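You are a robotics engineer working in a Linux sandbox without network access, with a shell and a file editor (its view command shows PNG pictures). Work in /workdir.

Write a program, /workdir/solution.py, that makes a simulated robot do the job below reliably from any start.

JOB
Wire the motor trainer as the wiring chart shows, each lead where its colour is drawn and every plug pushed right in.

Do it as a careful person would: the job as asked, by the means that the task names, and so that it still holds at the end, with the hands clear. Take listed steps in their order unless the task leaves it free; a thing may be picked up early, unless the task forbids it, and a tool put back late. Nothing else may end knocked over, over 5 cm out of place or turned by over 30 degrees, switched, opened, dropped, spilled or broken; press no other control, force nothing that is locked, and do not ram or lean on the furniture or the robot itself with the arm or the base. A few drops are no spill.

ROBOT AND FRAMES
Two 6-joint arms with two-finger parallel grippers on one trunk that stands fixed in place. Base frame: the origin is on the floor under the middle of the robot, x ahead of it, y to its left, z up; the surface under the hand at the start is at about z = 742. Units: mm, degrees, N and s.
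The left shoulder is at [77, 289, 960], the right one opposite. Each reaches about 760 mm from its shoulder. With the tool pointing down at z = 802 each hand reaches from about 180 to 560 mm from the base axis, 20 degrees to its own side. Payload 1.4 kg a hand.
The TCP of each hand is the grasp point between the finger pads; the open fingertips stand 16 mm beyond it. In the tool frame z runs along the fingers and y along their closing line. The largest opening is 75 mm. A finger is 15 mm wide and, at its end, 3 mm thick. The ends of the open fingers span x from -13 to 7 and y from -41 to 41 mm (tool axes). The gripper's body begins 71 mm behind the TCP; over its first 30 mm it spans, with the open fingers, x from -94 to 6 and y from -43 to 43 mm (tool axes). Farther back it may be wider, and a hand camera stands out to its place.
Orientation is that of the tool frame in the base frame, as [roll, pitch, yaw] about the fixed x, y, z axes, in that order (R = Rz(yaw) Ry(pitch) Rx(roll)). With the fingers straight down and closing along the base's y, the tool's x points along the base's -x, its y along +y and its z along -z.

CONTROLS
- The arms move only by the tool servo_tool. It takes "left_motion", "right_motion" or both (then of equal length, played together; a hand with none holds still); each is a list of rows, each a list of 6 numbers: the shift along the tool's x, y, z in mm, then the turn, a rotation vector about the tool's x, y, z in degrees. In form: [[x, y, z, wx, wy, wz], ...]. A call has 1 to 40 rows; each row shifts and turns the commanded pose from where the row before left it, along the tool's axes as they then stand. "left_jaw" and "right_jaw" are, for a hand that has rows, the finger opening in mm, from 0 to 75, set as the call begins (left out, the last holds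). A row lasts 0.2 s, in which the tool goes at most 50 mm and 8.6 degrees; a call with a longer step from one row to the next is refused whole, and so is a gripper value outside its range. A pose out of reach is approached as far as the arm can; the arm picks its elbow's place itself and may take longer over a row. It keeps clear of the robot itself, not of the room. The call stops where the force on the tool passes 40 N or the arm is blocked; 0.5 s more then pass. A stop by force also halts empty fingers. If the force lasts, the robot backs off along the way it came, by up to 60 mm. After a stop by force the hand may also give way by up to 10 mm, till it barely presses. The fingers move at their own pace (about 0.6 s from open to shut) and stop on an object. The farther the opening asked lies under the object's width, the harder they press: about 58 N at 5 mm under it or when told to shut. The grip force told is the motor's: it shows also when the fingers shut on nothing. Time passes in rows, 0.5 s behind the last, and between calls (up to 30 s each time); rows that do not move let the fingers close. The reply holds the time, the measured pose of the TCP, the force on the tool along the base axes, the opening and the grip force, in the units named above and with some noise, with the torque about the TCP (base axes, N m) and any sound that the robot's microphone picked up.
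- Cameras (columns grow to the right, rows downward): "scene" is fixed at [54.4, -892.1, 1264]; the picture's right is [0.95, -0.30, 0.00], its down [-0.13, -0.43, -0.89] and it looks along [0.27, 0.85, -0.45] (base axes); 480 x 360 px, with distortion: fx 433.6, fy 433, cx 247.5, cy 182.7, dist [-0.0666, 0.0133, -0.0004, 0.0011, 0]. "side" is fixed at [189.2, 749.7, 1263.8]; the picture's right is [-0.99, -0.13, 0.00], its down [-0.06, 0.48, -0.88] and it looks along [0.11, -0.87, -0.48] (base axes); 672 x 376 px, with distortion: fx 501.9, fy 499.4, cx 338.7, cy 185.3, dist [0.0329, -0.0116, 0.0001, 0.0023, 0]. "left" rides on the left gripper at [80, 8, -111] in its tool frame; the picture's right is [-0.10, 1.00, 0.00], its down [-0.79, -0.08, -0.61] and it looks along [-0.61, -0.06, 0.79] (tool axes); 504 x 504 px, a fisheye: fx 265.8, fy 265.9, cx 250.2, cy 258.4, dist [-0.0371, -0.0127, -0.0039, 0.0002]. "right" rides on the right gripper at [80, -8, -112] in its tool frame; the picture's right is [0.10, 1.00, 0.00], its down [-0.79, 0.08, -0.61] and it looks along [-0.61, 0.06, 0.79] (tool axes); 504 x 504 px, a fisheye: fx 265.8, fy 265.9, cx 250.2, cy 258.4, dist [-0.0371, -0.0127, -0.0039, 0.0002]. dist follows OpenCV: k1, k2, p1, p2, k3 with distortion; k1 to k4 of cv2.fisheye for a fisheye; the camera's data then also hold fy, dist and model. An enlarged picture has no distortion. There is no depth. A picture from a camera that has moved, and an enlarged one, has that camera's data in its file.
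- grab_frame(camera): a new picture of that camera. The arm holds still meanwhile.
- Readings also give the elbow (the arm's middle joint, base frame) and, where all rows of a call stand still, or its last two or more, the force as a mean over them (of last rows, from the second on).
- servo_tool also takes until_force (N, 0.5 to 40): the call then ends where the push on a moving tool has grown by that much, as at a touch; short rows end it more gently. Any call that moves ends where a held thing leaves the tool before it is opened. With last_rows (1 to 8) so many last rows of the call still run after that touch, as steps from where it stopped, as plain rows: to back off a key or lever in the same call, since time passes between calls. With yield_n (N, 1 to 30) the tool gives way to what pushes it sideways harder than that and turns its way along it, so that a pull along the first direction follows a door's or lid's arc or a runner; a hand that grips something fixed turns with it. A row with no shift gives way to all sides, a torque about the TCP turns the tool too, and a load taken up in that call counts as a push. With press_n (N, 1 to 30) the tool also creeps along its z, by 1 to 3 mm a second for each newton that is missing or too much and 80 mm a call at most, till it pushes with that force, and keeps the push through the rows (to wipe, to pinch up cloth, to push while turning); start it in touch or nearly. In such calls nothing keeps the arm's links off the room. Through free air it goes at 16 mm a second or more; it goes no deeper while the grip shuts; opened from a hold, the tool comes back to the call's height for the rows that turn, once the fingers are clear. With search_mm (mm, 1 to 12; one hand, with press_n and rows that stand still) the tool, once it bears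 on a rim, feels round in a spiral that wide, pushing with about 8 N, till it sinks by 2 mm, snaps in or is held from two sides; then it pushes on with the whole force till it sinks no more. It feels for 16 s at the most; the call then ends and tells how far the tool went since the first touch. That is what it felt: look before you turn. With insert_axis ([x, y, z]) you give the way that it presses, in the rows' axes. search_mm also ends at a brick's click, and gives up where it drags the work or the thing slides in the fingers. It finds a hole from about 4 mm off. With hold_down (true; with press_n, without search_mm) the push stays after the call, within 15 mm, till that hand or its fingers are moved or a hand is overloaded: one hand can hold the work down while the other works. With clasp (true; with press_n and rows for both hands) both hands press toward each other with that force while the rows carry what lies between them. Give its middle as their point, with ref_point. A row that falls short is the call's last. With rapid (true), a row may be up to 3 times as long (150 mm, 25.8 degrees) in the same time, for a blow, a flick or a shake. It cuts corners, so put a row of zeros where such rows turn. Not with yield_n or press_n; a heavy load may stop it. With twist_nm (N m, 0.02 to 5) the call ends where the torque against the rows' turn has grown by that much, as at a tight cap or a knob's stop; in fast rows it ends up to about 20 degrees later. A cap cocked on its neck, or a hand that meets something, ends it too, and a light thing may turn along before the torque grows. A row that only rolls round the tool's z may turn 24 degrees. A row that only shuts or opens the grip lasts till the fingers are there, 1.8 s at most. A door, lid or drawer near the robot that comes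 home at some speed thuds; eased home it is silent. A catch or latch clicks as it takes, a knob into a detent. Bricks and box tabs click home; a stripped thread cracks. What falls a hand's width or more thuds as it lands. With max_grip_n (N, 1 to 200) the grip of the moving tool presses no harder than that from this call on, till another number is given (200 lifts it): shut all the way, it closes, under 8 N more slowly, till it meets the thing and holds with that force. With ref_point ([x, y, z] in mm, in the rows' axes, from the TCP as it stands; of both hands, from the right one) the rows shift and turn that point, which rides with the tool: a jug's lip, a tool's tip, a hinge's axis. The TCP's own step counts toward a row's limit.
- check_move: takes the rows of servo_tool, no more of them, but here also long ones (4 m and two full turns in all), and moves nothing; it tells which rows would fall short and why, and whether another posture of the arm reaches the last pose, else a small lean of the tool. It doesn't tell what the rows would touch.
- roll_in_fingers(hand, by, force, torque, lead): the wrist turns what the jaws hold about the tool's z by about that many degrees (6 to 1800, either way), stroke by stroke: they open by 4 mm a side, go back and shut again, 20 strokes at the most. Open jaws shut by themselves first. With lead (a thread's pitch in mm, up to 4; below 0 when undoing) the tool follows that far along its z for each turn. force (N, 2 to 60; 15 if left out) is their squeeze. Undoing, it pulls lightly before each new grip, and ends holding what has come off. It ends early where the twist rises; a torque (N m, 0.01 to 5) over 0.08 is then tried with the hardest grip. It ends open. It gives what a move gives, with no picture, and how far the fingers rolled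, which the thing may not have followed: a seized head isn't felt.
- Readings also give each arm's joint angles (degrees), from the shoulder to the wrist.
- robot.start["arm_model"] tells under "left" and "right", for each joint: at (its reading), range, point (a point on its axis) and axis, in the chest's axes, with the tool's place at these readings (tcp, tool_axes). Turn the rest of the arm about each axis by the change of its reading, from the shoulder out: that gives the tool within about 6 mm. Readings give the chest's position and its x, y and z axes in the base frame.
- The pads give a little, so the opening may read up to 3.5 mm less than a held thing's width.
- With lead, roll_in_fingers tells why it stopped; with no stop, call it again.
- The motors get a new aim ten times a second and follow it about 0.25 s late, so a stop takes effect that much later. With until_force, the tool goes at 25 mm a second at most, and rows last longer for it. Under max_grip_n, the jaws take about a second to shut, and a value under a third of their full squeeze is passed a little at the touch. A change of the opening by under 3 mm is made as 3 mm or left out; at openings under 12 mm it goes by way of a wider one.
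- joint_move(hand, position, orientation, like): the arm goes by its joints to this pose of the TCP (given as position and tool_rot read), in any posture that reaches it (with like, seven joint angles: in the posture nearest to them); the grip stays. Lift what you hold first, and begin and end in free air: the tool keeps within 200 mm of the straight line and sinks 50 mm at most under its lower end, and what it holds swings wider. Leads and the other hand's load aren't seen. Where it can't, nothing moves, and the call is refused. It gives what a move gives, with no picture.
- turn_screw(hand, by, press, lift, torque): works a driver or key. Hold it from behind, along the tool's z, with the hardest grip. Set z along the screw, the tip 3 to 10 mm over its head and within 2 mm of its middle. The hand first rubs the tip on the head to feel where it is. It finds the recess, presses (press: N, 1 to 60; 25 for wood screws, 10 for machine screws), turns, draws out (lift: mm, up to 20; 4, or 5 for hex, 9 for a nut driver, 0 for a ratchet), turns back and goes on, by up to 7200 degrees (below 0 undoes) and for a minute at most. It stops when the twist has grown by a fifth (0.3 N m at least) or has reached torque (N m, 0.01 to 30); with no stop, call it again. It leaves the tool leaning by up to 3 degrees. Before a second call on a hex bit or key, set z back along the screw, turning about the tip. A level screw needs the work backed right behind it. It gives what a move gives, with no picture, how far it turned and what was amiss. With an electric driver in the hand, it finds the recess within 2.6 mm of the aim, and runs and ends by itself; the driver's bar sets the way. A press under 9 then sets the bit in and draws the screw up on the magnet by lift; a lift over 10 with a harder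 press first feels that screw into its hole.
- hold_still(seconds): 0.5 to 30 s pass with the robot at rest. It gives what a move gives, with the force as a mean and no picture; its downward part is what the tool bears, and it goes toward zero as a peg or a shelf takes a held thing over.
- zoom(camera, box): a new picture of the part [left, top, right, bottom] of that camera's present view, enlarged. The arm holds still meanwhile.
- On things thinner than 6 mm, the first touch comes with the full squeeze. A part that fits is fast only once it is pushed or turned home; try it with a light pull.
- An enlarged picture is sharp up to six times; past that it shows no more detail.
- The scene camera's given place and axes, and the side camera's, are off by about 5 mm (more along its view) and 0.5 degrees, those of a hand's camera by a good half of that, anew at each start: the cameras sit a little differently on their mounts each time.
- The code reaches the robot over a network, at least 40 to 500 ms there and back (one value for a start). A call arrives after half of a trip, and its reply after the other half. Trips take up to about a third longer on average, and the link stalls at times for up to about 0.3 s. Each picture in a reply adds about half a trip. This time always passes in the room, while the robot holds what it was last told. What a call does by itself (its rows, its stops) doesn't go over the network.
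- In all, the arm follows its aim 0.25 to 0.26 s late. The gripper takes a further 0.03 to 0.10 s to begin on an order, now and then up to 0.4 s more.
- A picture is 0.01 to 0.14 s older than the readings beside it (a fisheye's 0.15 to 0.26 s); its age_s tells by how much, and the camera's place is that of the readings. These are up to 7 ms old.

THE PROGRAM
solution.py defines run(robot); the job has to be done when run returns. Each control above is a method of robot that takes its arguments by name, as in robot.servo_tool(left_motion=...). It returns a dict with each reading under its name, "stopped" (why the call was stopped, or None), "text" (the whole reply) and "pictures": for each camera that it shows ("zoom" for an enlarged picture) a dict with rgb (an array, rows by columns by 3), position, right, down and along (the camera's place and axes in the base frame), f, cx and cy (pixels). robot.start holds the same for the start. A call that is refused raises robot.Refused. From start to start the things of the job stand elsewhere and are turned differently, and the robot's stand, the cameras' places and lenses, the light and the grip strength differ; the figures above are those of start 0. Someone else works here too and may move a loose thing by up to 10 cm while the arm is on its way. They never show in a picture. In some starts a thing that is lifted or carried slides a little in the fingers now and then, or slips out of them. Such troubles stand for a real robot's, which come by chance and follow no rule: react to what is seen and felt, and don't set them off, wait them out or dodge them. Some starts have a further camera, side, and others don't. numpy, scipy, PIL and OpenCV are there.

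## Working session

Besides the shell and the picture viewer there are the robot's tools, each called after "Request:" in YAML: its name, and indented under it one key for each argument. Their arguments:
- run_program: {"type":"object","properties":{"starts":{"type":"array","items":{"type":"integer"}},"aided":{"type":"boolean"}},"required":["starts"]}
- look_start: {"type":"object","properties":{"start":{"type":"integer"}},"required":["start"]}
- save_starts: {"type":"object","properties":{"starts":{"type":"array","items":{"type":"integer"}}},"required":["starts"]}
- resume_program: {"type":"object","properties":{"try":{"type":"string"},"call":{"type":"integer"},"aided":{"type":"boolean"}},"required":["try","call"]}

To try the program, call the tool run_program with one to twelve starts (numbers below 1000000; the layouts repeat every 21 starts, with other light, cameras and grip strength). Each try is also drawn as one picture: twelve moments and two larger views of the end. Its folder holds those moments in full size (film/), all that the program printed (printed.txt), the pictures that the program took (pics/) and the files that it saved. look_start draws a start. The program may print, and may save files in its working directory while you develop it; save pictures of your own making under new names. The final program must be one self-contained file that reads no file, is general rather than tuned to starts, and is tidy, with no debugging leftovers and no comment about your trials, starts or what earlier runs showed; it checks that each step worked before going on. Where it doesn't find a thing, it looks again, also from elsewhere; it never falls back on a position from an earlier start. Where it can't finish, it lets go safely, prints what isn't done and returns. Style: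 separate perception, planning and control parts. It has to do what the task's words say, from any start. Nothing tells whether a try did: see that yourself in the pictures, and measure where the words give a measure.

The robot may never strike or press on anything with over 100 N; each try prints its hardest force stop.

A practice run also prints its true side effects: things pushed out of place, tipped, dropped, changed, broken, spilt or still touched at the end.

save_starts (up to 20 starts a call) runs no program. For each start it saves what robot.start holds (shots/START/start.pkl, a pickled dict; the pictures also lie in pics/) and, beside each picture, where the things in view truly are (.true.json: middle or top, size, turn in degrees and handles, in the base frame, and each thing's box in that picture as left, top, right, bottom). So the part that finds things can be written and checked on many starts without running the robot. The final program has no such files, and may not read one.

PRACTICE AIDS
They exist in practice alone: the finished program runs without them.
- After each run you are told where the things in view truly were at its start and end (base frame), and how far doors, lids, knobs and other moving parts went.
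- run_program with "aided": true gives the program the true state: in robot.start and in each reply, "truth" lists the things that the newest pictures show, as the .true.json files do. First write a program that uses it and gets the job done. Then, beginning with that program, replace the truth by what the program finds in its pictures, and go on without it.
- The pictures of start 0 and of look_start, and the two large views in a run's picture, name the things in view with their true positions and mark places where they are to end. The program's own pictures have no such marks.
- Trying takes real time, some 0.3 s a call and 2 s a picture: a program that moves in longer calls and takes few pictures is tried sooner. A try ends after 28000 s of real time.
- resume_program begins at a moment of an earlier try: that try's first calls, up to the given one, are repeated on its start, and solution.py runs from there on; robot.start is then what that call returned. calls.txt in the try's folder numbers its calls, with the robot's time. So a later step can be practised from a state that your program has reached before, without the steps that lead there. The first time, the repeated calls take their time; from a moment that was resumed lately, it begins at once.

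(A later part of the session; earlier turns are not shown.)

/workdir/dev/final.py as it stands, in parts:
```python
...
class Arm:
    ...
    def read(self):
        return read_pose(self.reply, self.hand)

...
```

View /workdir/v/b.png

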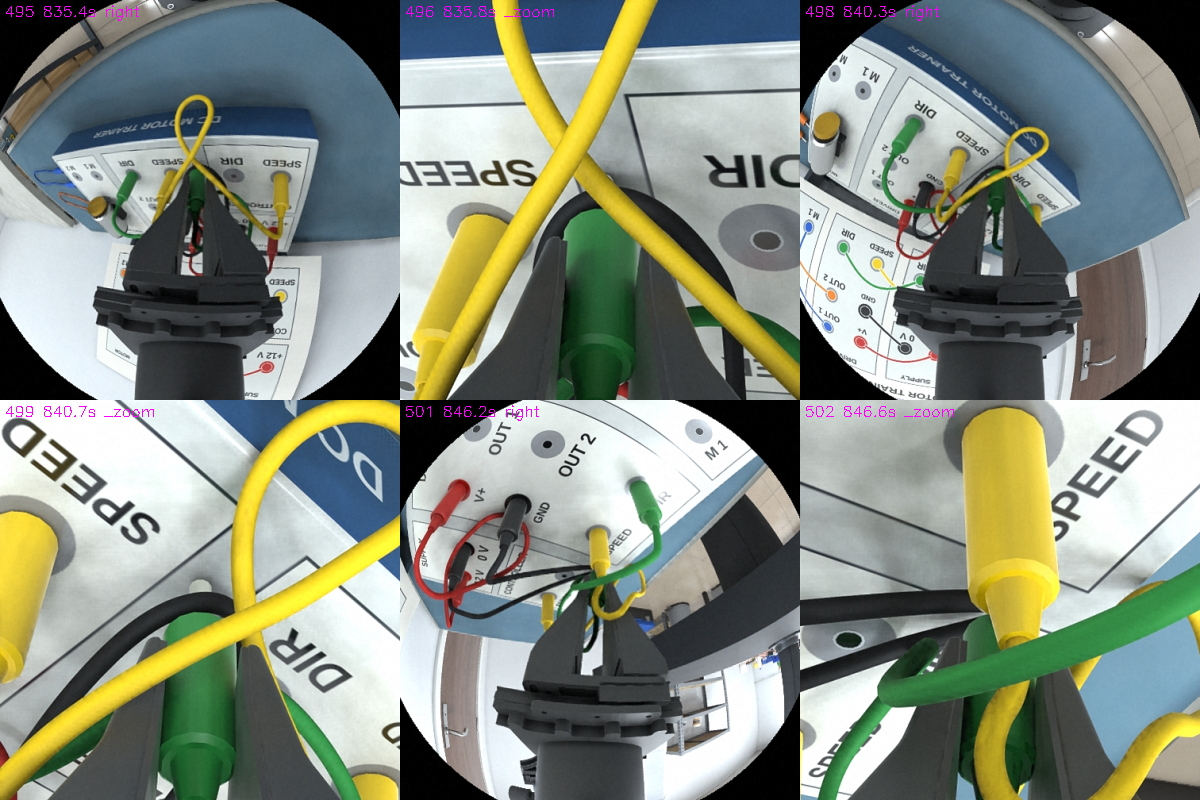

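View /workdir/v/a.png

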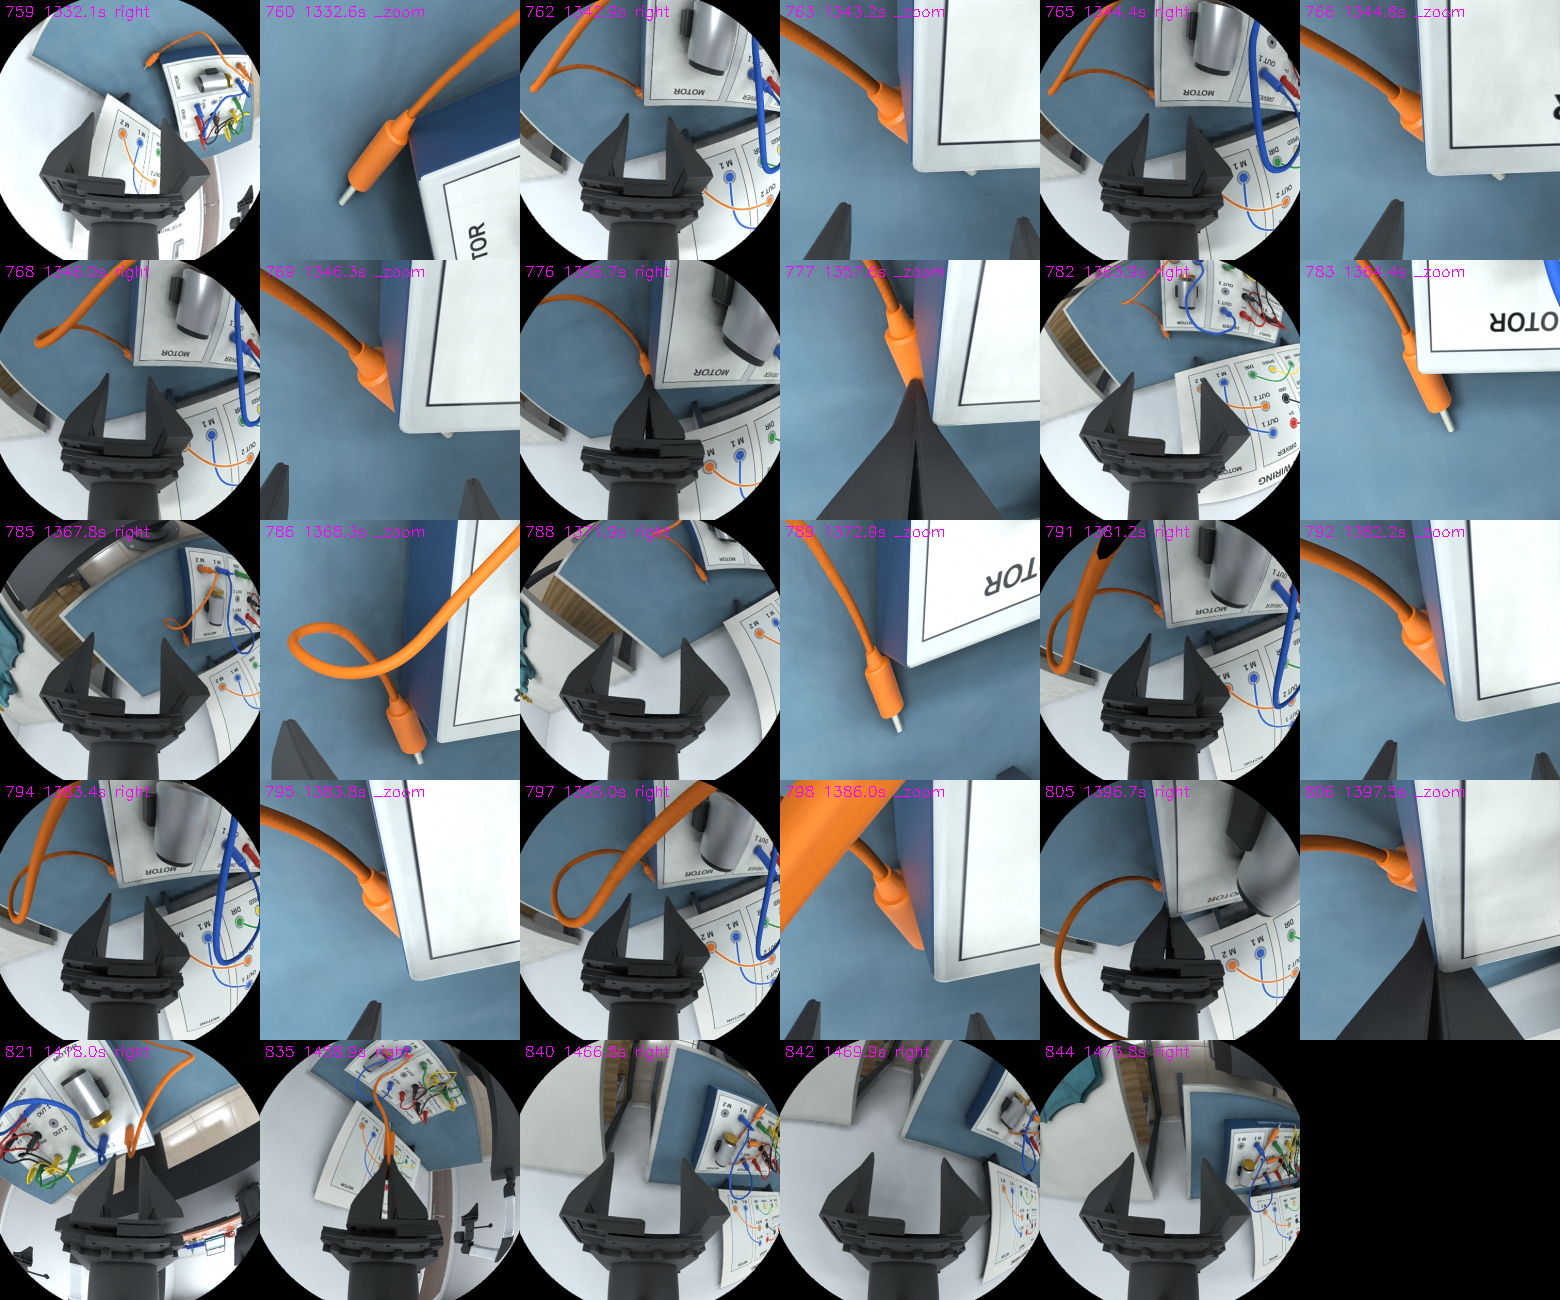

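```bash
cd /workdir; cat lg; cat sm | head -60; ls runs | sed -E 's/_start.*//' | uniq -c | tr '\n' ' '
```

```text
#!/bin/bash
# lg RUN [from] [to]
d=/workdir/runs/$1; [ -d $d ] || d=$(ls -d $d* | head -1); grep -vE " (track|fix|chi|grey) " $d/log.txt | awk -v a=${2:-0} -v b=${3:-99999} '($1+0>=a && $1+0<=b) || $1+0==0' | sed 's/array//g; s/  */ /g; s/\[ /[/g' | cut -c1-190
#!/usr/bin/env python3
# sm RUN [maxevents]: digest of each start of a run
import sys,glob,re,os
M=int(sys.argv[2]) if len(sys.argv)>2 else 12
for d in sorted(glob.glob('/workdir/runs/%s*'%sys.argv[1]),key=lambda d:int(d.split('start')[1])):
    if not os.path.exists(d+'/log.txt'): continue
    out=[];ev=0;n=0
    for l in open(d+'/log.txt'):
        w=l.split()
        if not w: continue
        s=None
        if w[0].isdigit() and len(w)>1:
            k=w[1]
            if k=='==' and w[2]=='plug': s='|%s@%s'%(w[3][:3],w[0])
            elif k=='SEATED': s='S%s%s%s'%(w[3],'' if w[5]=='True' else '!','' if w[7]!='None' and float(w[7])<1.5 else '(%s)'%w[7])+''.join('[T%s]'%x for x in re.findall(r"'T', (-?[\d.]+)",l) if abs(float(x))>0.5)
            elif k=='holds': s='h%d%s'%(round(float(w[2])),'?' if float(w[-1])<0.8 else '')
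            elif k=='TEXT': s='<%s TEXT %s>'%(w[0],l.split('(',1)[-1][:50].strip())
            elif k=='MISSED': s='M'
            elif k in('ALOFT','CAUGHT','TURN','TOW','REPIVOT','UNPLUG','DRAG'): s=k
            elif k=='MOVED': s='MOVED%s'%re.sub(r'\s+',' ',l.split('MOVED')[1].strip())
            elif k=='STOP': s='<%s stop %s>'%(w[0],re.sub(r'.*?hand\): ','',l.strip())[:22])
            elif k in('SETBACK','HEARD','REVIEW','END','GIVEUP'):
                t=re.sub(r'\s+',' ',l.strip()).replace('the ','')[:42]; s='<%s>'%t.replace('SETBACK ','!! '); ev+=k=='SETBACK'
                if k=='END' and ev>M: out.append('... '+s)
        elif 'Error' in l or l.startswith('prog.'): out.append('<<%s>>'%l.strip()[:100])
        if s and ev<=M: out.append(s)
    print('##',os.path.basename(d),' '.join(out))
      1 002       1 003       1 004       1 005       1 006       1 007       1 008       1 009       1 010       1 011       1 012       1 013       2 014       8 015       1 016       6 017       1 018       1 019       1 020       1 021       1 022       1 023       4 024       1 025      12 026       1 027       1 028       1 029       1 030       1 031      12 032       1 033       1 034       1 035      12 036       1 037      12 038       2 039       3 040      12 041       1 042       1 043       1 044       1 045       1 046       1 047      12 048      12 049       1 050       1 051       1 052       1 053      12 054 
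```

```bash
cd /workdir; cat src/i_plans.py
```

```text
# ---------------------------------------------------------------------------------------------
# Planning: views, grasps, pivots and insertions
# ---------------------------------------------------------------------------------------------

GRASP_JAW, HOLD_JAW, RELEASE_JAW = 28.0, 12.0, 26.0
LEAD_REACH = 195.0   # the farthest that a held plug is taken from its lead's other socket
CARRYING_HEIGHT = PANEL_Z + 100  # any higher, and a lead's loose end is dragged up against the trainer
PIVOT_DEPTH = 18.0   # of the pin's tip under the wall's top edge
PIVOT_SLANT = 18.0   # of the plug at the wall, with only its pin touching
PIVOT_LOSS = {1: 7.0, -1: 10.0}  # of a swing that is raised or lowered, as the pads spring back
SEATING_SWINGS = (5.0, 45.0)
SWING_COSTS = {-72: 4.5, -50: 1, -42: 1, -20: 4, 50: 4, 68: 3.5, 80: 2.5, 88: 2.5, 96: 4.5}


@dataclass
class Errand:
    """One plug's way into a socket.

    tether is the place of its lead's other plug once that is seated, trail a place toward which
    its cable trails, swing the way in which it is best held, and retries how often it has failed
    to go home.
    """
    colour: str
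    socket: int
    tether: np.ndarray
    trail: np.ndarray
    swing: float = None
    retries: int = 0

    def sidestep(self, facing):
        """Where the plug comes down. A retry begins beside the socket, to pass a cable that arches over it."""
        return 20.0 * bool(self.retries) * heading(facing + (270, 0, 90, 180)[self.retries % 4])


def cheapest(options, is_possible):
    """The first possible plan of (cost, plan) pairs, by rising cost."""
    return next((plan for _, plan in sorted(options, key=lambda o: o[0]) if is_possible(plan)), None)


def outward(hand, place):
    return azimuth(place - shoulder(hand))


def plan_view(room, hand, target, facing=None, steepness=22, distance=280):
    """A pose that sees a target about as asked, or as near to that as the room allows."""
    facing = outward(hand, target) if facing is None else facing
    options = [(abs(turn) / 30 + abs(lean) / 10 + farther / 50,
                viewpoint(room.calibration, hand, target, facing + turn, steepness + lean, distance + farther))
               for turn in (0, -30, 30, -60, 60, -90, 90) for lean in (0, -10, -20, -30, 10, 20, 30)
               for farther in (0, 40, 80)]

    def over_cables(T):
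        near = any(norm(T[:2, 3] - room.socket(socket)[:2]) < 150 for socket in room.plugged)
        return T[2, 3] > PANEL_Z + (145 if near else 70)

    return cheapest(options,
                    lambda T: over_cables(T) and room.reaches(hand, T, 6) and room.clearance(hand, T, 75) > 22)


@dataclass
class Grasp:
    """The tool's pose and opening round a plug, the swing with which it will be held, and the room it asks for."""
    pose: np.ndarray
    jaw: float
    swing: float
    margin: float
    cost: float

    @property
    def hover(self):
        return shifted(self.pose, 35 * UP)


@dataclass
class Pick:
    """Which hand takes which plug, how and where to."""
    hand: str
    plug: np.ndarray
    grasp: Grasp
    errand: Errand
    cost: float


def grasps_of(plug, tried):
    """Grasps across a plug's rear half; the shutting fingers square a plug that lies askew."""
    tried = [T for T in tried if norm(T[:3, 3] - plug[:3, 3]) < 35]
    slope = max(0.0, -plug[2, 2] - 0.1)  # a rear end that its cable holds up sinks under the hand
    for turn, tilt, spin in itertools.product(np.arange(0, 360, 7.5), range(42, -25, -6), range(-21, 22, 7)):
        R = rot_z(azimuth(plug[:3, 2]) + turn) @ rot_x(spin) @ rot_y(180 - tilt)
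        axis = plug[:3, 2] @ R
        askew = abs(axis[1])
        if askew < 0.8:
            behind = PINCH_BEHIND_MIDDLE - 1 + min(3.0, 2.5 * (axis[0] > 0) + 4 * max(0.0, slope - 0.1))
            place = apply(plug, [0, 0, 10 * askew - behind]) + UP * (9 * abs(sin(spin)) - min(2.0, 12 * slope))
            cost = (askew * 5) ** 2 + (spin / 9) ** 2 + abs(tilt - 30) / 100 + max(0, -tilt) / 8
            cost += sum(max(0, 4 - 8 * np.linalg.norm(R - T[:3, :3])) for T in tried)
            for narrower, margin, risk in ((0, 2.5, 0), (7, 2.5, 2.3), (7, -1.0, 7)):
                yield Grasp(pose(R, place - R @ PINCH), GRASP_JAW - narrower + 22 * askew,
                            atan2(axis[0], axis[2]), margin, cost + risk)


def can_grasp(room, hand, grasp):
    return all(room.clearance(hand, T, grasp.jaw) > grasp.margin and room.reaches(hand, T)
               for T in (grasp.pose, grasp.hover))


def plan_grasp(room, hand, plug, errand, tried):
    """A grasp in which the plug can be seated, or from which it can be swung pin-down."""

    @functools.cache
    def leads_on(swing):
        return bool(plan_facing(room, hand, errand, held_plug(swing)) is not None
                    or plan_pivot(room, hand, plug, held_plug(swing), errand))

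    grasps = [grasp for grasp in grasps_of(plug, tried) if min(SWING_COSTS) < grasp.swing < max(SWING_COSTS)]
    for grasp in grasps:
        grasp.cost += np.interp(grasp.swing, list(SWING_COSTS), list(SWING_COSTS.values()))
    return cheapest([(grasp.cost, grasp) for grasp in grasps],
                    lambda grasp: can_grasp(room, hand, grasp) and leads_on(4 * round(grasp.swing / 4)))


def crowding(room, T, camera, target):
    """A cost for standing plugs and their cables being near the hand or in its line of sight."""
    if not room.plugged:
        return 0.0
    local = inverse(room.calibration.panel) @ T
    posts = np.array([SOCKETS[s] + z * UP for s in room.plugged for z in (10, 30, 50, 70)])
    eye, target = apply(local, camera[:3, 3]), apply(inverse(room.calibration.panel), target)
    sight = target + np.linspace(0, 0.8, 16)[:, None] * (eye - target)
    balls = np.vstack([FINGER_BALLS, BODY_BALLS])
    near = (norm(apply(local, balls[:, :3])[:, None] - posts) - balls[:, 3:]).min()
    return max(0.0, 22 - norm(sight[:, None] - posts).min()) / 4 + max(0.0, 32 - near) / 8


def seating_pose(room, socket, facing, plug):
    """The tool's pose that holds a plug upright and home in a socket."""
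    home = apply(room.calibration.panel, standing_plug(socket)[:3, 3])
    return pose(rot_z(facing) @ rot_y(180), home) @ inverse(plug)


def can_seat(room, hand, socket, facing, plug):
    T = seating_pose(room, socket, facing, plug)
    return all(room.clearance(hand, U, RELEASE_JAW) > 5 and room.reaches(hand, U)
               for U in (T, shifted(T, 45 * UP)))


def seating_options(room, hand, errand, plug):
    """(cost, facing) pairs. The wrist should bear the push, and the cable not hide the plug."""
    place = room.socket(errand.socket)
    for facing in outward(hand, place) + np.arange(-100, 101, 10):
        T = seating_pose(room, errand.socket, facing, plug)
        q = joints_for(hand, T)
        give = joint_give(hand, q, apply(plug, TIP), -25 * UP)
        aside = abs(wrap(facing - azimuth(place - errand.trail)))
        yield (norm(give[3:]) / 6 + max(0, 15 - joint_margin(q)) / 3 + max(0, 15 - joint_margin(q + give)) / 3
               + crowding(room, T, room.calibration.mount[hand], place)
               + max(0, 45 - aside) / 12 + max(0, aside - 80) / 40), facing


def plan_facing(room, hand, errand, plug, tried=()):
    """The best way to face while a held plug is seated, away from the ways already tried."""
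    if not SEATING_SWINGS[0] < swing_of(plug) < SEATING_SWINGS[1]:
        return None
    options = [(cost + sum(max(0, 30 - abs(facing - other)) / 5 for other in tried), facing)
               for cost, facing in seating_options(room, hand, errand, plug)]
    return cheapest(options, lambda facing: can_seat(room, hand, errand.socket, facing, plug))


def plan_swing(room, hand, errand):
    """The swing with which a plug is best held for a socket, with some leeway if possible."""
    options = [(cost + abs(swing - 20) / 8 + (6 - leeway), (facing, swing, leeway))
               for swing in range(12, 41, 4)
               for cost, facing in seating_options(room, hand, errand, held_plug(swing))
               for leeway in (6, 3, 0)]
    plan = cheapest(options, lambda p: all(can_seat(room, hand, errand.socket, p[0], held_plug(p[1] + off))
                                           for off in (-p[2], p[2] / 2)))
    return None if plan is None else plan[1]


def push_direction(hand, T, plug):
    """Straight down, or leant as little as the soft wrist needs to bear the push."""
    q, tip = joints_for(hand, T), apply(plug, TIP)
    return min((lean * heading(a) - UP for lean in (0, 0.1, 0.2) for a in range(0, 360, 30)),
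               key=lambda push: max(7, *np.abs(joint_give(hand, q, tip, 20 * push)[3:])) + 5 * norm(push[:2]))


@dataclass
class Pivot:
    """Poses that lead up to a wall, press the pin on it while the hand tilts, and back off."""
    inward: np.ndarray
    near: list
    along: list
    away: np.ndarray


def pivot_at(wall, inward, plug, wanted):
    """The hand faces the wall to raise a plug's swing, and backs against it to lower it."""
    swing, lever = swing_of(plug), norm(apply(plug, TIP) - PINCH)
    sense = 1 if wanted > swing else -1

    def at(slant, tilt, back=0.0):
        pinch = wall - heading(inward) * (lever * sin(slant) + 2 + back) + UP * lever * cos(slant)
        return hand_pose(pinch, inward + 90 - 90 * sense, tilt, 0, PINCH)

    last = wanted + sense * (PIVOT_SLANT + PIVOT_LOSS[sense])
    slant = min(np.clip(abs(swing - 6) - 18, 42, 54), abs(last - swing))
    first = swing + sense * slant
    return Pivot(heading(inward), [shifted(at(slant, first, 18), 25 * UP), at(slant, first, 5)],
                 [at(PIVOT_SLANT, tilt) for tilt in np.linspace(first, last, 4)],
                 shifted(at(PIVOT_SLANT, last, 14), 12 * UP))


def plan_pivot(room, hand, start, plug, errand):
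    """The poses for a pivot at the handiest free stretch of the trainer's walls."""
    panel, (half_x, half_y) = room.calibration.panel, PANEL_HALF
    sites = [([side * half_x, y], [-side, 0]) for side in (-1, 1) for y in range(-80, 81, 10)]
    sites += [([x, -half_y], [0, 1]) for x in range(-125, 126, 25)]
    options = []
    for (spot, inward), skew in itertools.product(sites, (0, -12, 12, -24, 24)):
        wall = apply(panel, [*spot, -PIVOT_DEPTH])
        span = 0 if errand.tether is None else norm(wall - errand.tether)
        if span < LEAD_REACH:
            pivot = pivot_at(wall, azimuth(panel[:3, :2] @ inward) + skew, plug, errand.swing)
            near = min([norm(SOCKETS[s, :2] - spot) for s in room.plugged], default=60)
            turn = wrap(azimuth(pivot.away[:3, 1]) - azimuth(start[:3, 1]))
            way = norm(wall - start[:3, 3]) + norm(wall - room.socket(errand.socket))
            options.append((way / 60 + abs(skew) / 8 + max(0, 60 - near) / 8 + abs(turn) / 45
                            + 3 * inward[1] + max(0, span - 120) / 25, pivot))
    return cheapest(options, lambda pivot: all(
        room.clearance(hand, T, HOLD_JAW) > 5 and room.reaches(hand, T, 6)
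        for T in (pivot.along[0], pivot.along[-1], *pivot.near, pivot.away)))


def laying_pose(R, plug, place):
    """The tool's pose, turned as R, that sets a held plug down on a place."""
    T = pose(R, place - R @ PINCH)
    lowest = min(apply(T @ plug, TIP)[2] - 2, *apply(T, [[7, 0, 16], [-5, 0, 16]])[:, 2])
    return shifted(T, (place[2] + 1 - lowest) * UP)


def open_places(room, hand, others):
    """(cost, place) pairs for laying a plug down on a hand's side, apart from other plugs."""
    for x, y in itertools.product((200, 230, 260, 290), range(-90, 91, 30)):
        place = apply(room.calibration.panel, [-HANDS[hand] * x, y, TABLE_Z - PANEL_Z])
        near = min([norm(other[:3, 3] - place) for other in others], default=70)
        yield max(0, 70 - near) / 12 + max(0, 130 - room.elbow_room(place)) / 15 + abs(place[0] - 370) / 100, place


def plan_shift(room, hand, plug, tether, others, tried):
    """A grasp and a laying pose that take a plug from a tight spot out into the open."""
    grasp = cheapest([(grasp.cost, grasp) for grasp in grasps_of(plug, tried)],
                     lambda grasp: can_grasp(room, hand, grasp))
    options = []
    for cost, place in open_places(room, hand, others) if grasp else ():
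        if norm(place - plug[:3, 3]) > 40 and (tether is None or norm(place - tether) < LEAD_REACH + 55):
            astray = azimuth(grasp.pose[:3, :3] @ held_plug(grasp.swing)[:3, 2]) - outward(hand, place)
            options += [(cost + abs(turn) / 90 + max(0, abs(wrap(astray + turn)) - 50) / 20,
                         laying_pose(rot_z(turn) @ grasp.pose[:3, :3], held_plug(grasp.swing), place))
                        for turn in range(-120, 121, 30)]
    T = cheapest(options, lambda T: room.clearance(hand, T, GRASP_JAW) > 6 and room.reaches(hand, T, 4))
    return None if T is None else (grasp, T)


def plan_cable_grasp(room, hand, stretches, tried):
    """A grasp square across one of some stretches of a lying cable."""
    return cheapest([(grasp.cost - min(room.elbow_room(stretch[:3, 3]), 110) / 30, grasp)
                     for stretch in stretches for grasp in grasps_of(stretch, tried) if grasp.cost < 9],
                    lambda grasp: can_grasp(room, hand, grasp))


def plan_towing(room, hand, T, errand, others):
    """Poses from which a lead hangs free by its held plug, and then trails its other end down in the open."""
    socket, places, options = room.socket(errand.socket), open_places(room, hand, others), []
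    for (cost, place), turn, tilt in itertools.product(places, range(-90, 91, 30), (0, 20, 40)):
        facing = outward(hand, place) + turn
        way = [hand_pose(np.r_[(place + share * (socket - place))[:2], TABLE_Z + height], facing, tilt)
               for share, height in ((0, LEAD_LENGTH + 20), (0, LEAD_LENGTH - 30), (0.6, 220))]
        options.append((cost + norm(rot_vector(T[:3, :3].T @ way[0][:3, :3])) / 60, way))
    return cheapest(options, lambda way: all(room.reaches(hand, U, 8) and room.clearance(hand, U, HOLD_JAW) > 20
                                             for U in way))


def plan_resting(room, hand, tether, others):
    """A pose in the open where a plug can be left if its errand fails."""
    options = [(cost + (0 if tether is None else max(0, norm(place - tether) - LEAD_REACH) / 10),
                hand_pose(place + PLUG_RADIUS * UP, outward(hand, place), 30, 0, PINCH))
               for cost, place in open_places(room, hand, others)]
    return cheapest(options, lambda T: room.clearance(hand, T, GRASP_JAW) > 6 and room.reaches(hand, T, 4))


def plan_escapes(room, hand, T):
    """Ways from a pose to shed a lead that lies over the camera: by ducking and backing out, or by rolling."""
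    facing, pinch = azimuth(T[:3, 1]) - 90, apply(T, PINCH)
    ducks = [(rise - tilt, [hand_pose(pinch + back * heading(facing) + rise * UP, facing, tilt, 0, PINCH)
                            for back in (10, 50, 90)])
             for tilt in (45, 35, 25) for rise in (10, 25, 40)]
    duck = cheapest(ducks, lambda way: all(room.clearance(hand, U, HOLD_JAW) > 8 and room.reaches(hand, U)
                                           for U in way))
    rolls = [blend(hand, T, T @ pose(rot_z(roll), np.zeros(3)), 20, 8) for roll in (90, -90, 135, -135, 45, -45)]
    ways = [way[-1:] for way in rolls if all(room.clearance(hand, shifted(U, 40 * UP), HOLD_JAW) > 8 for U in way)]
    if duck:
        ways.insert(2 if room.over_panel(pinch) else 0, duck)
    return ways + ways[:1]


def carrying_height(place, tether):
    """How high a plug is carried: over the other cables as far as its own lead allows."""
    if tether is None:
        return CARRYING_HEIGHT
    return CARRYING_HEIGHT + np.clip(np.sqrt(max(0, 168 ** 2 - norm((place - tether)[:2]) ** 2)) - 70, 0, 55)
```

```bash
cd /workdir; cat > dev/pulls.py <<'EOF'
import glob,re
for d in sorted(glob.glob('/workdir/runs/0[345]*')):
    try: L=open(d+'/log.txt').read().splitlines()
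    except: continue
    for i,l in enumerate(L):
        if re.search(r'== draw|UNPLUG|REPIVOT',l):
            kind=l.split()[1:4]
            tips=[];pop=None
            for m in L[i+1:i+60]:
                w=m.split()
                if len(w)<2: continue
                if w[1]=='tip':
                    nums=re.findall(r'\[([^\]]*)\]',m)
                    t=[float(x) for x in nums[0].split()];f=[float(x) for x in nums[1].split()]
                    tips.append('%.1f/%.0f%s'%(t[2],-f[2],'P' if 'pop' in m else ''))
                elif w[1] in('TOW','holds','held','SETBACK','PIVOT'):
                    if w[1]=='SETBACK': tips.append('!!')
                    break
                elif w[1]=='HEARD': tips.append('<'+' '.join(w[2:])+'>')
            sock=''
            if 'draw' in l:
                col=l.split()[3]; pl=eval(l[l.index('{'):]); sock=[s for s in pl if pl[s]==col]
            print(d.split('/')[-1],l.split()[0],kind[:2] if 'draw' in l else kind[0],sock,' '.join(tips))
EOF
python3 dev/pulls.py | cut -c1-190
```

```text
036_start127 97 ['==', 'draw'] [0] -14.9/6 -13.3/11 -9.4/15 <pop> 89.2/1P
036_start127 289 ['==', 'draw'] [1] -14.9/6 <pop> 26.1/1P
036_start131 442 ['==', 'draw'] [9] -14.5/7 -11.9/13 <pop> 71.9/0P
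036_start131 546 ['==', 'draw'] [9] -14.6/7 -10.7/12 <pop> 77.1/1P
036_start134 351 ['==', 'draw'] [9] -16.1/7 -15.5/13 -13.8/18 <pop> 29.0/-0P
036_start137 136 ['==', 'draw'] [0] -16.2/9 -15.6/14 <pop> 101.0/1P
036_start138 389 ['==', 'draw'] [9] -14.6/8 -12.7/13 <pop> 25.4/-0P
036_start138 563 ['==', 'draw'] [10] -16.4/6 -15.6/11 -12.1/15 <pop> 29.5/0P
036_start139 532 ['==', 'draw'] [10] -16.0/7 -15.3/13 -13.6/18 <pop> 67.7/0P
037_start136 166 UNPLUG  -10.9/8 19.1/1
037_start136 191 REPIVOT  -12.4/7 <pop> 22.2/-1P
038_start147 364 ['==', 'draw'] [2] -15.9/7 -15.0/9 -12.9/11 <pop> 25.3/-0P
038_start148 77 ['==', 'draw'] [0] -13.9/6 -13.3/10 -12.6/12 -11.7/14 <pop> 57.7/1P
038_start148 333 ['==', 'draw'] [2] -16.3/5 -15.8/9 -15.0/11 <pop> -3.5/5P
038_start148 691 ['==', 'draw'] [11] -16.0/7 -15.8/11 -16.0/13 -14.5/13 <pop> 8.5/1P
038_start149 599 ['==', 'draw'] [11] -14.3/8 -6.3/4 <pop>
038_start149 753 ['==', 'draw'] [7] -17.2/6 <pop> 18.5/-0P
038_start150 504 ['==', 'draw'] [10] -15.0/6 -14.6/12 -13.4/10 <pop> 33.3/0P
038_start151 170 ['==', 'draw'] [0] -14.4/8 -13.3/9 -12.3/12 <pop> 46.2/0P
038_start151 618 UNPLUG  14.3/0
038_start153 219 ['==', 'draw'] [1] -14.1/7 -13.4/10 -12.3/12 -9.3/14 <pop> 60.0/1P
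038_start153 501 ['==', 'draw'] [9] -16.2/5 -15.5/8 <pop> 19.7/1P
038_start153 569 ['==', 'draw'] [9] -14.7/6 -13.8/9 -11.2/11 <pop> 45.1/0P
038_start153 667 ['==', 'draw'] [9] -15.9/6 -15.0/9 <pop> 33.3/-1P
038_start153 736 ['==', 'draw'] [9] -15.6/7 -14.5/9 -12.9/12 -10.6/13 <pop> 70.0/-0P
038_start153 857 ['==', 'draw'] [10] -16.0/5 -15.2/8 -13.0/10 <pop> 38.4/-0P
038_start153 1011 ['==', 'draw'] [10] -16.4/4 -15.6/7 -14.3/10 -11.6/10 <pop> 54.8/0P
038_start154 80 ['==', 'draw'] [0] -16.2/7 -15.9/10 -15.5/12 -13.4/15 <pop> 32.4/-0P
038_start154 327 ['==', 'draw'] [2] -16.1/7 -15.7/10 -15.2/13 -14.6/17 -10.9/16 -1.4/17 <pop>
038_start155 309 ['==', 'draw'] [2] -15.6/6 -13.2/10 <pop> 11.3/1P
038_start155 447 ['==', 'draw'] [9] -16.8/8 -14.9/8 <pop> 7.5/-0P
038_start156 581 ['==', 'draw'] [11] -16.2/7 -13.6/8 <pop> 27.5/-0P
038_start157 204 ['==', 'draw'] [1] -14.9/6 -14.0/10 -11.9/10 <pop> 20.5/1P
038_start157 557 ['==', 'draw'] [2] -16.6/6 -16.4/9 -15.9/12 -15.2/15 -12.5/16 <pop> 36.5/1P
038_start158 212 UNPLUG  33.2/0
038_start158 429 ['==', 'draw'] [1] -15.1/6 -14.2/9 <pop> 48.7/1P
038_start158 801 ['==', 'draw'] [9] -15.7/6 -15.2/8 -14.9/13 -13.7/14 <pop> 85.0/-0P
041_start159 487 UNPLUG  13.0/-0
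041_start160 234 ['==', 'draw'] [1] -15.5/6 -15.1/8 -13.6/12 <pop> 42.1/1P
041_start160 504 ['==', 'draw'] [9] -15.0/8 -14.4/10 -14.0/13 -13.1/17 <pop> 40.6/2P
041_start160 537 UNPLUG  -12.6/6 -11.7/10 24.4/0
041_start160 870 UNPLUG  -11.9/7 -11.2/10 30.0/0
041_start160 907 UNPLUG  -11.0/6 19.6/-0
041_start161 160 UNPLUG  -11.1/5 -10.6/10 -10.1/13 25.9/0
041_start161 464 ['==', 'draw'] [9] -15.2/7 -14.7/11 -14.1/11 -12.6/16 <pop> 55.8/-1P
041_start162 204 UNPLUG  -11.6/7 -10.9/8 -9.5/12 -8.8/16 83.1/-0
041_start162 254 UNPLUG  -12.0/7 -11.0/9 -10.2/13 -9.2/14 78.5/2
041_start162 409 UNPLUG  6.4/1
041_start162 439 UNPLUG  3.8/1
041_start162 470 UNPLUG  1.6/1
041_start162 502 UNPLUG  5.1/-1
041_start162 515 ['==', 'draw'] [1] -15.4/6 -14.5/9 -13.8/12 -11.2/15 <pop> 67.1/0P
041_start162 645 ['==', 'draw'] [1] -14.6/6 -13.8/10 -13.2/13 -10.5/14 <pop> 68.3/1P
041_start163 472 ['==', 'draw'] [9] -17.3/7 -16.8/9 -16.6/12 -14.8/14 <pop> 43.7/-1P
041_start164 384 ['==', 'draw'] [9] -14.2/5 -12.8/10 <pop> 37.7/-1P
041_start164 428 UNPLUG  -11.5/6 21.9/-0
041_start164 508 ['==', 'draw'] [9] -15.0/7 -12.0/9 <pop> 29.9/0P
041_start164 558 REPIVOT  -12.5/6 <pop> 24.8/0P
041_start164 654 ['==', 'draw'] [9] -16.4/6 -13.7/10 <pop> 32.9/2P
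041_start165 407 UNPLUG  35.2/-0
041_start165 619 ['==', 'draw'] [11] -14.8/7 -14.1/11 -13.1/14 -10.0/15 <pop> 73.1/1P
041_start167 128 UNPLUG  -7.2/4
041_start167 318 ['==', 'draw'] [1] -18.0/6 -17.1/9 -16.3/14 -12.9/14 <pop> 78.3/-0P
041_start167 432 ['==', 'draw'] [1] -15.9/6 -14.7/13 -14.6/12 -11.7/14 <pop> 82.3/3P
041_start167 712 ['==', 'draw'] [9] -15.4/8 -15.0/11 -14.3/14 -12.2/14 <pop> 48.4/1P
041_start174 238 ['==', 'draw'] [1] -14.4/7 <pop> 18.2/0P
048_start164 213 UNPLUG  19.0/-0
048_start164 652 UNPLUG  28.6/0
048_start168 341 UNPLUG  -15.5/-13 -14.7/-10 -13.6/-6 -13.2/-4 -12.7/1 -11.4/6 -9.7/11
048_start168 367 ['==', 'draw'] [2] -15.3/4 -14.8/6 -14.3/11 -13.9/15 <pop> 25.0/0P
048_start169 495 ['==', 'draw'] [9] -14.9/6 -14.6/8 -14.1/12 -12.5/13 <pop> 19.8/-0P
048_start169 609 ['==', 'draw'] [9] -16.4/5 -15.9/8 -15.5/8 -14.9/13 -13.4/14 <pop> 33.3/-1P
048_start169 695 ['==', 'draw'] [9] -16.1/2 -15.8/5 -15.3/7 -14.8/10 -13.9/12 -10.7/14 <pop> 67.6/-0P
048_start169 780 ['==', 'draw'] [9] -15.8/2 -15.4/8 -15.0/7 -14.6/12 -12.0/13 <pop> 22.7/0P
048_start169 866 ['==', 'draw'] [9] -15.6/2 -15.3/4 -15.0/8 -14.5/11 -11.9/13 <pop> 26.4/-0P
048_start169 1171 ['==', 'draw'] [9] -17.0/3 -16.4/6 -16.1/9 -15.7/11 -13.4/13 <pop> 19.1/-0P
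048_start169 1254 ['==', 'draw'] [9] -15.9/3 -15.6/6 -15.3/9 -14.9/11 -13.9/14 <pop> 14.7/2P
048_start170 278 ['==', 'draw'] [1] -13.8/7 -12.4/9 <pop> 36.7/2P
048_start180 534 ['==', 'draw'] [10] -15.5/6 -15.1/11 -13.3/12 <pop> 11.9/-0P
048_start180 753 ['==', 'draw'] [11] -16.8/5 -16.5/9 -16.0/12 -15.0/13 -12.1/15 <pop> 29.8/-1P
048_start180 818 ['==', 'draw'] [11] -15.8/5 -15.4/8 -15.1/9 -14.2/12 -12.5/16 <pop> 57.2/-0P
048_start184 495 ['==', 'draw'] [9] -15.8/7 -13.7/10 <pop> 23.4/-0P
048_start188 209 UNPLUG  34.7/1
048_start188 302 UNPLUG  11.5/0
048_start188 379 ['==', 'draw'] [1] -16.2/4 -15.9/7 -15.5/10 -14.4/14 <pop> 67.2/0P
048_start188 656 ['==', 'draw'] [9] -15.7/5 -15.0/7 -14.2/10 <pop> -3.4/4P
048_start188 711 ['==', 'draw'] [9] -14.9/6 -14.5/9 -13.5/10 -11.2/12 <pop> 33.8/-0P
048_start188 746 UNPLUG  -11.8/5 -10.7/9 -9.9/11 24.7/-0
048_start188 941 UNPLUG  17.6/-0
048_start188 998 REPIVOT  -6.6/3 <pop>
048_start199 181 UNPLUG  -10.3/8 -9.5/10 -8.4/12 30.5/-1
048_start199 229 REPIVOT  -12.8/6 -11.6/8 <pop> 18.1/0P
048_start199 324 ['==', 'draw'] [1] -14.2/5 -13.6/9 -12.2/12 <pop> 27.3/0P
054_start171 124 UNPLUG  -11.2/6 -10.2/10 -9.2/14 50.7/-1
054_start171 568 ['==', 'draw'] [10] -16.1/6 -15.9/12 -15.4/13 -15.0/16 -12.7/17 <pop> 65.9/-0P
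054_start192 480 ['==', 'draw'] [9] -14.9/6 -14.9/9 -14.4/13 -13.4/14 <pop> 37.7/-0P
054_start192 532 ['==', 'draw'] [9] -15.3/6 -15.0/10 -14.1/12 -13.3/15 <pop> 44.5/1P
054_start192 948 UNPLUG  -7.7/7
054_start192 972 UNPLUG  -12.8/9 -11.8/11 43.5/-1
054_start193 559 ['==', 'draw'] [10] -14.9/8 -13.9/11 -12.2/12 <pop> 31.5/-1P
054_start195 299 ['==', 'draw'] [1] -15.1/6 -14.7/8 -14.0/11 -11.7/14 <pop> 51.3/-0P
054_start197 210 ['==', 'draw'] [1] -15.7/6 -15.0/8 -13.7/12 <pop> 30.3/1P
054_start197 504 ['==', 'draw'] [9] -15.5/6 -13.6/8 <pop> 5.4/-2P
054_start201 417 ['==', 'draw'] [9] -16.0/6 -15.3/8 -13.3/12 <pop> 14.5/-0P
054_start202 265 UNPLUG  -11.8/8 27.6/0
054_start202 301 UNPLUG  -11.2/7 -10.1/11 40.6/1
054_start204 450 UNPLUG  -9.6/7 -9.1/11 33.3/-2
054_start204 485 UNPLUG  -13.6/-15 -12.9/-12 -12.4/-10 -11.6/-8 -10.6/-3 -9.0/1 -3.1/6
054_start204 819 ['==', 'draw'] [11] -16.4/7 -16.1/11 -16.0/12 -15.7/18 -13.4/16 -6.7/19
054_start204 1346 ['==', 'draw'] [11] -13.5/7 -13.0/11 -12.4/15 -10.6/13 -4.7/18
```

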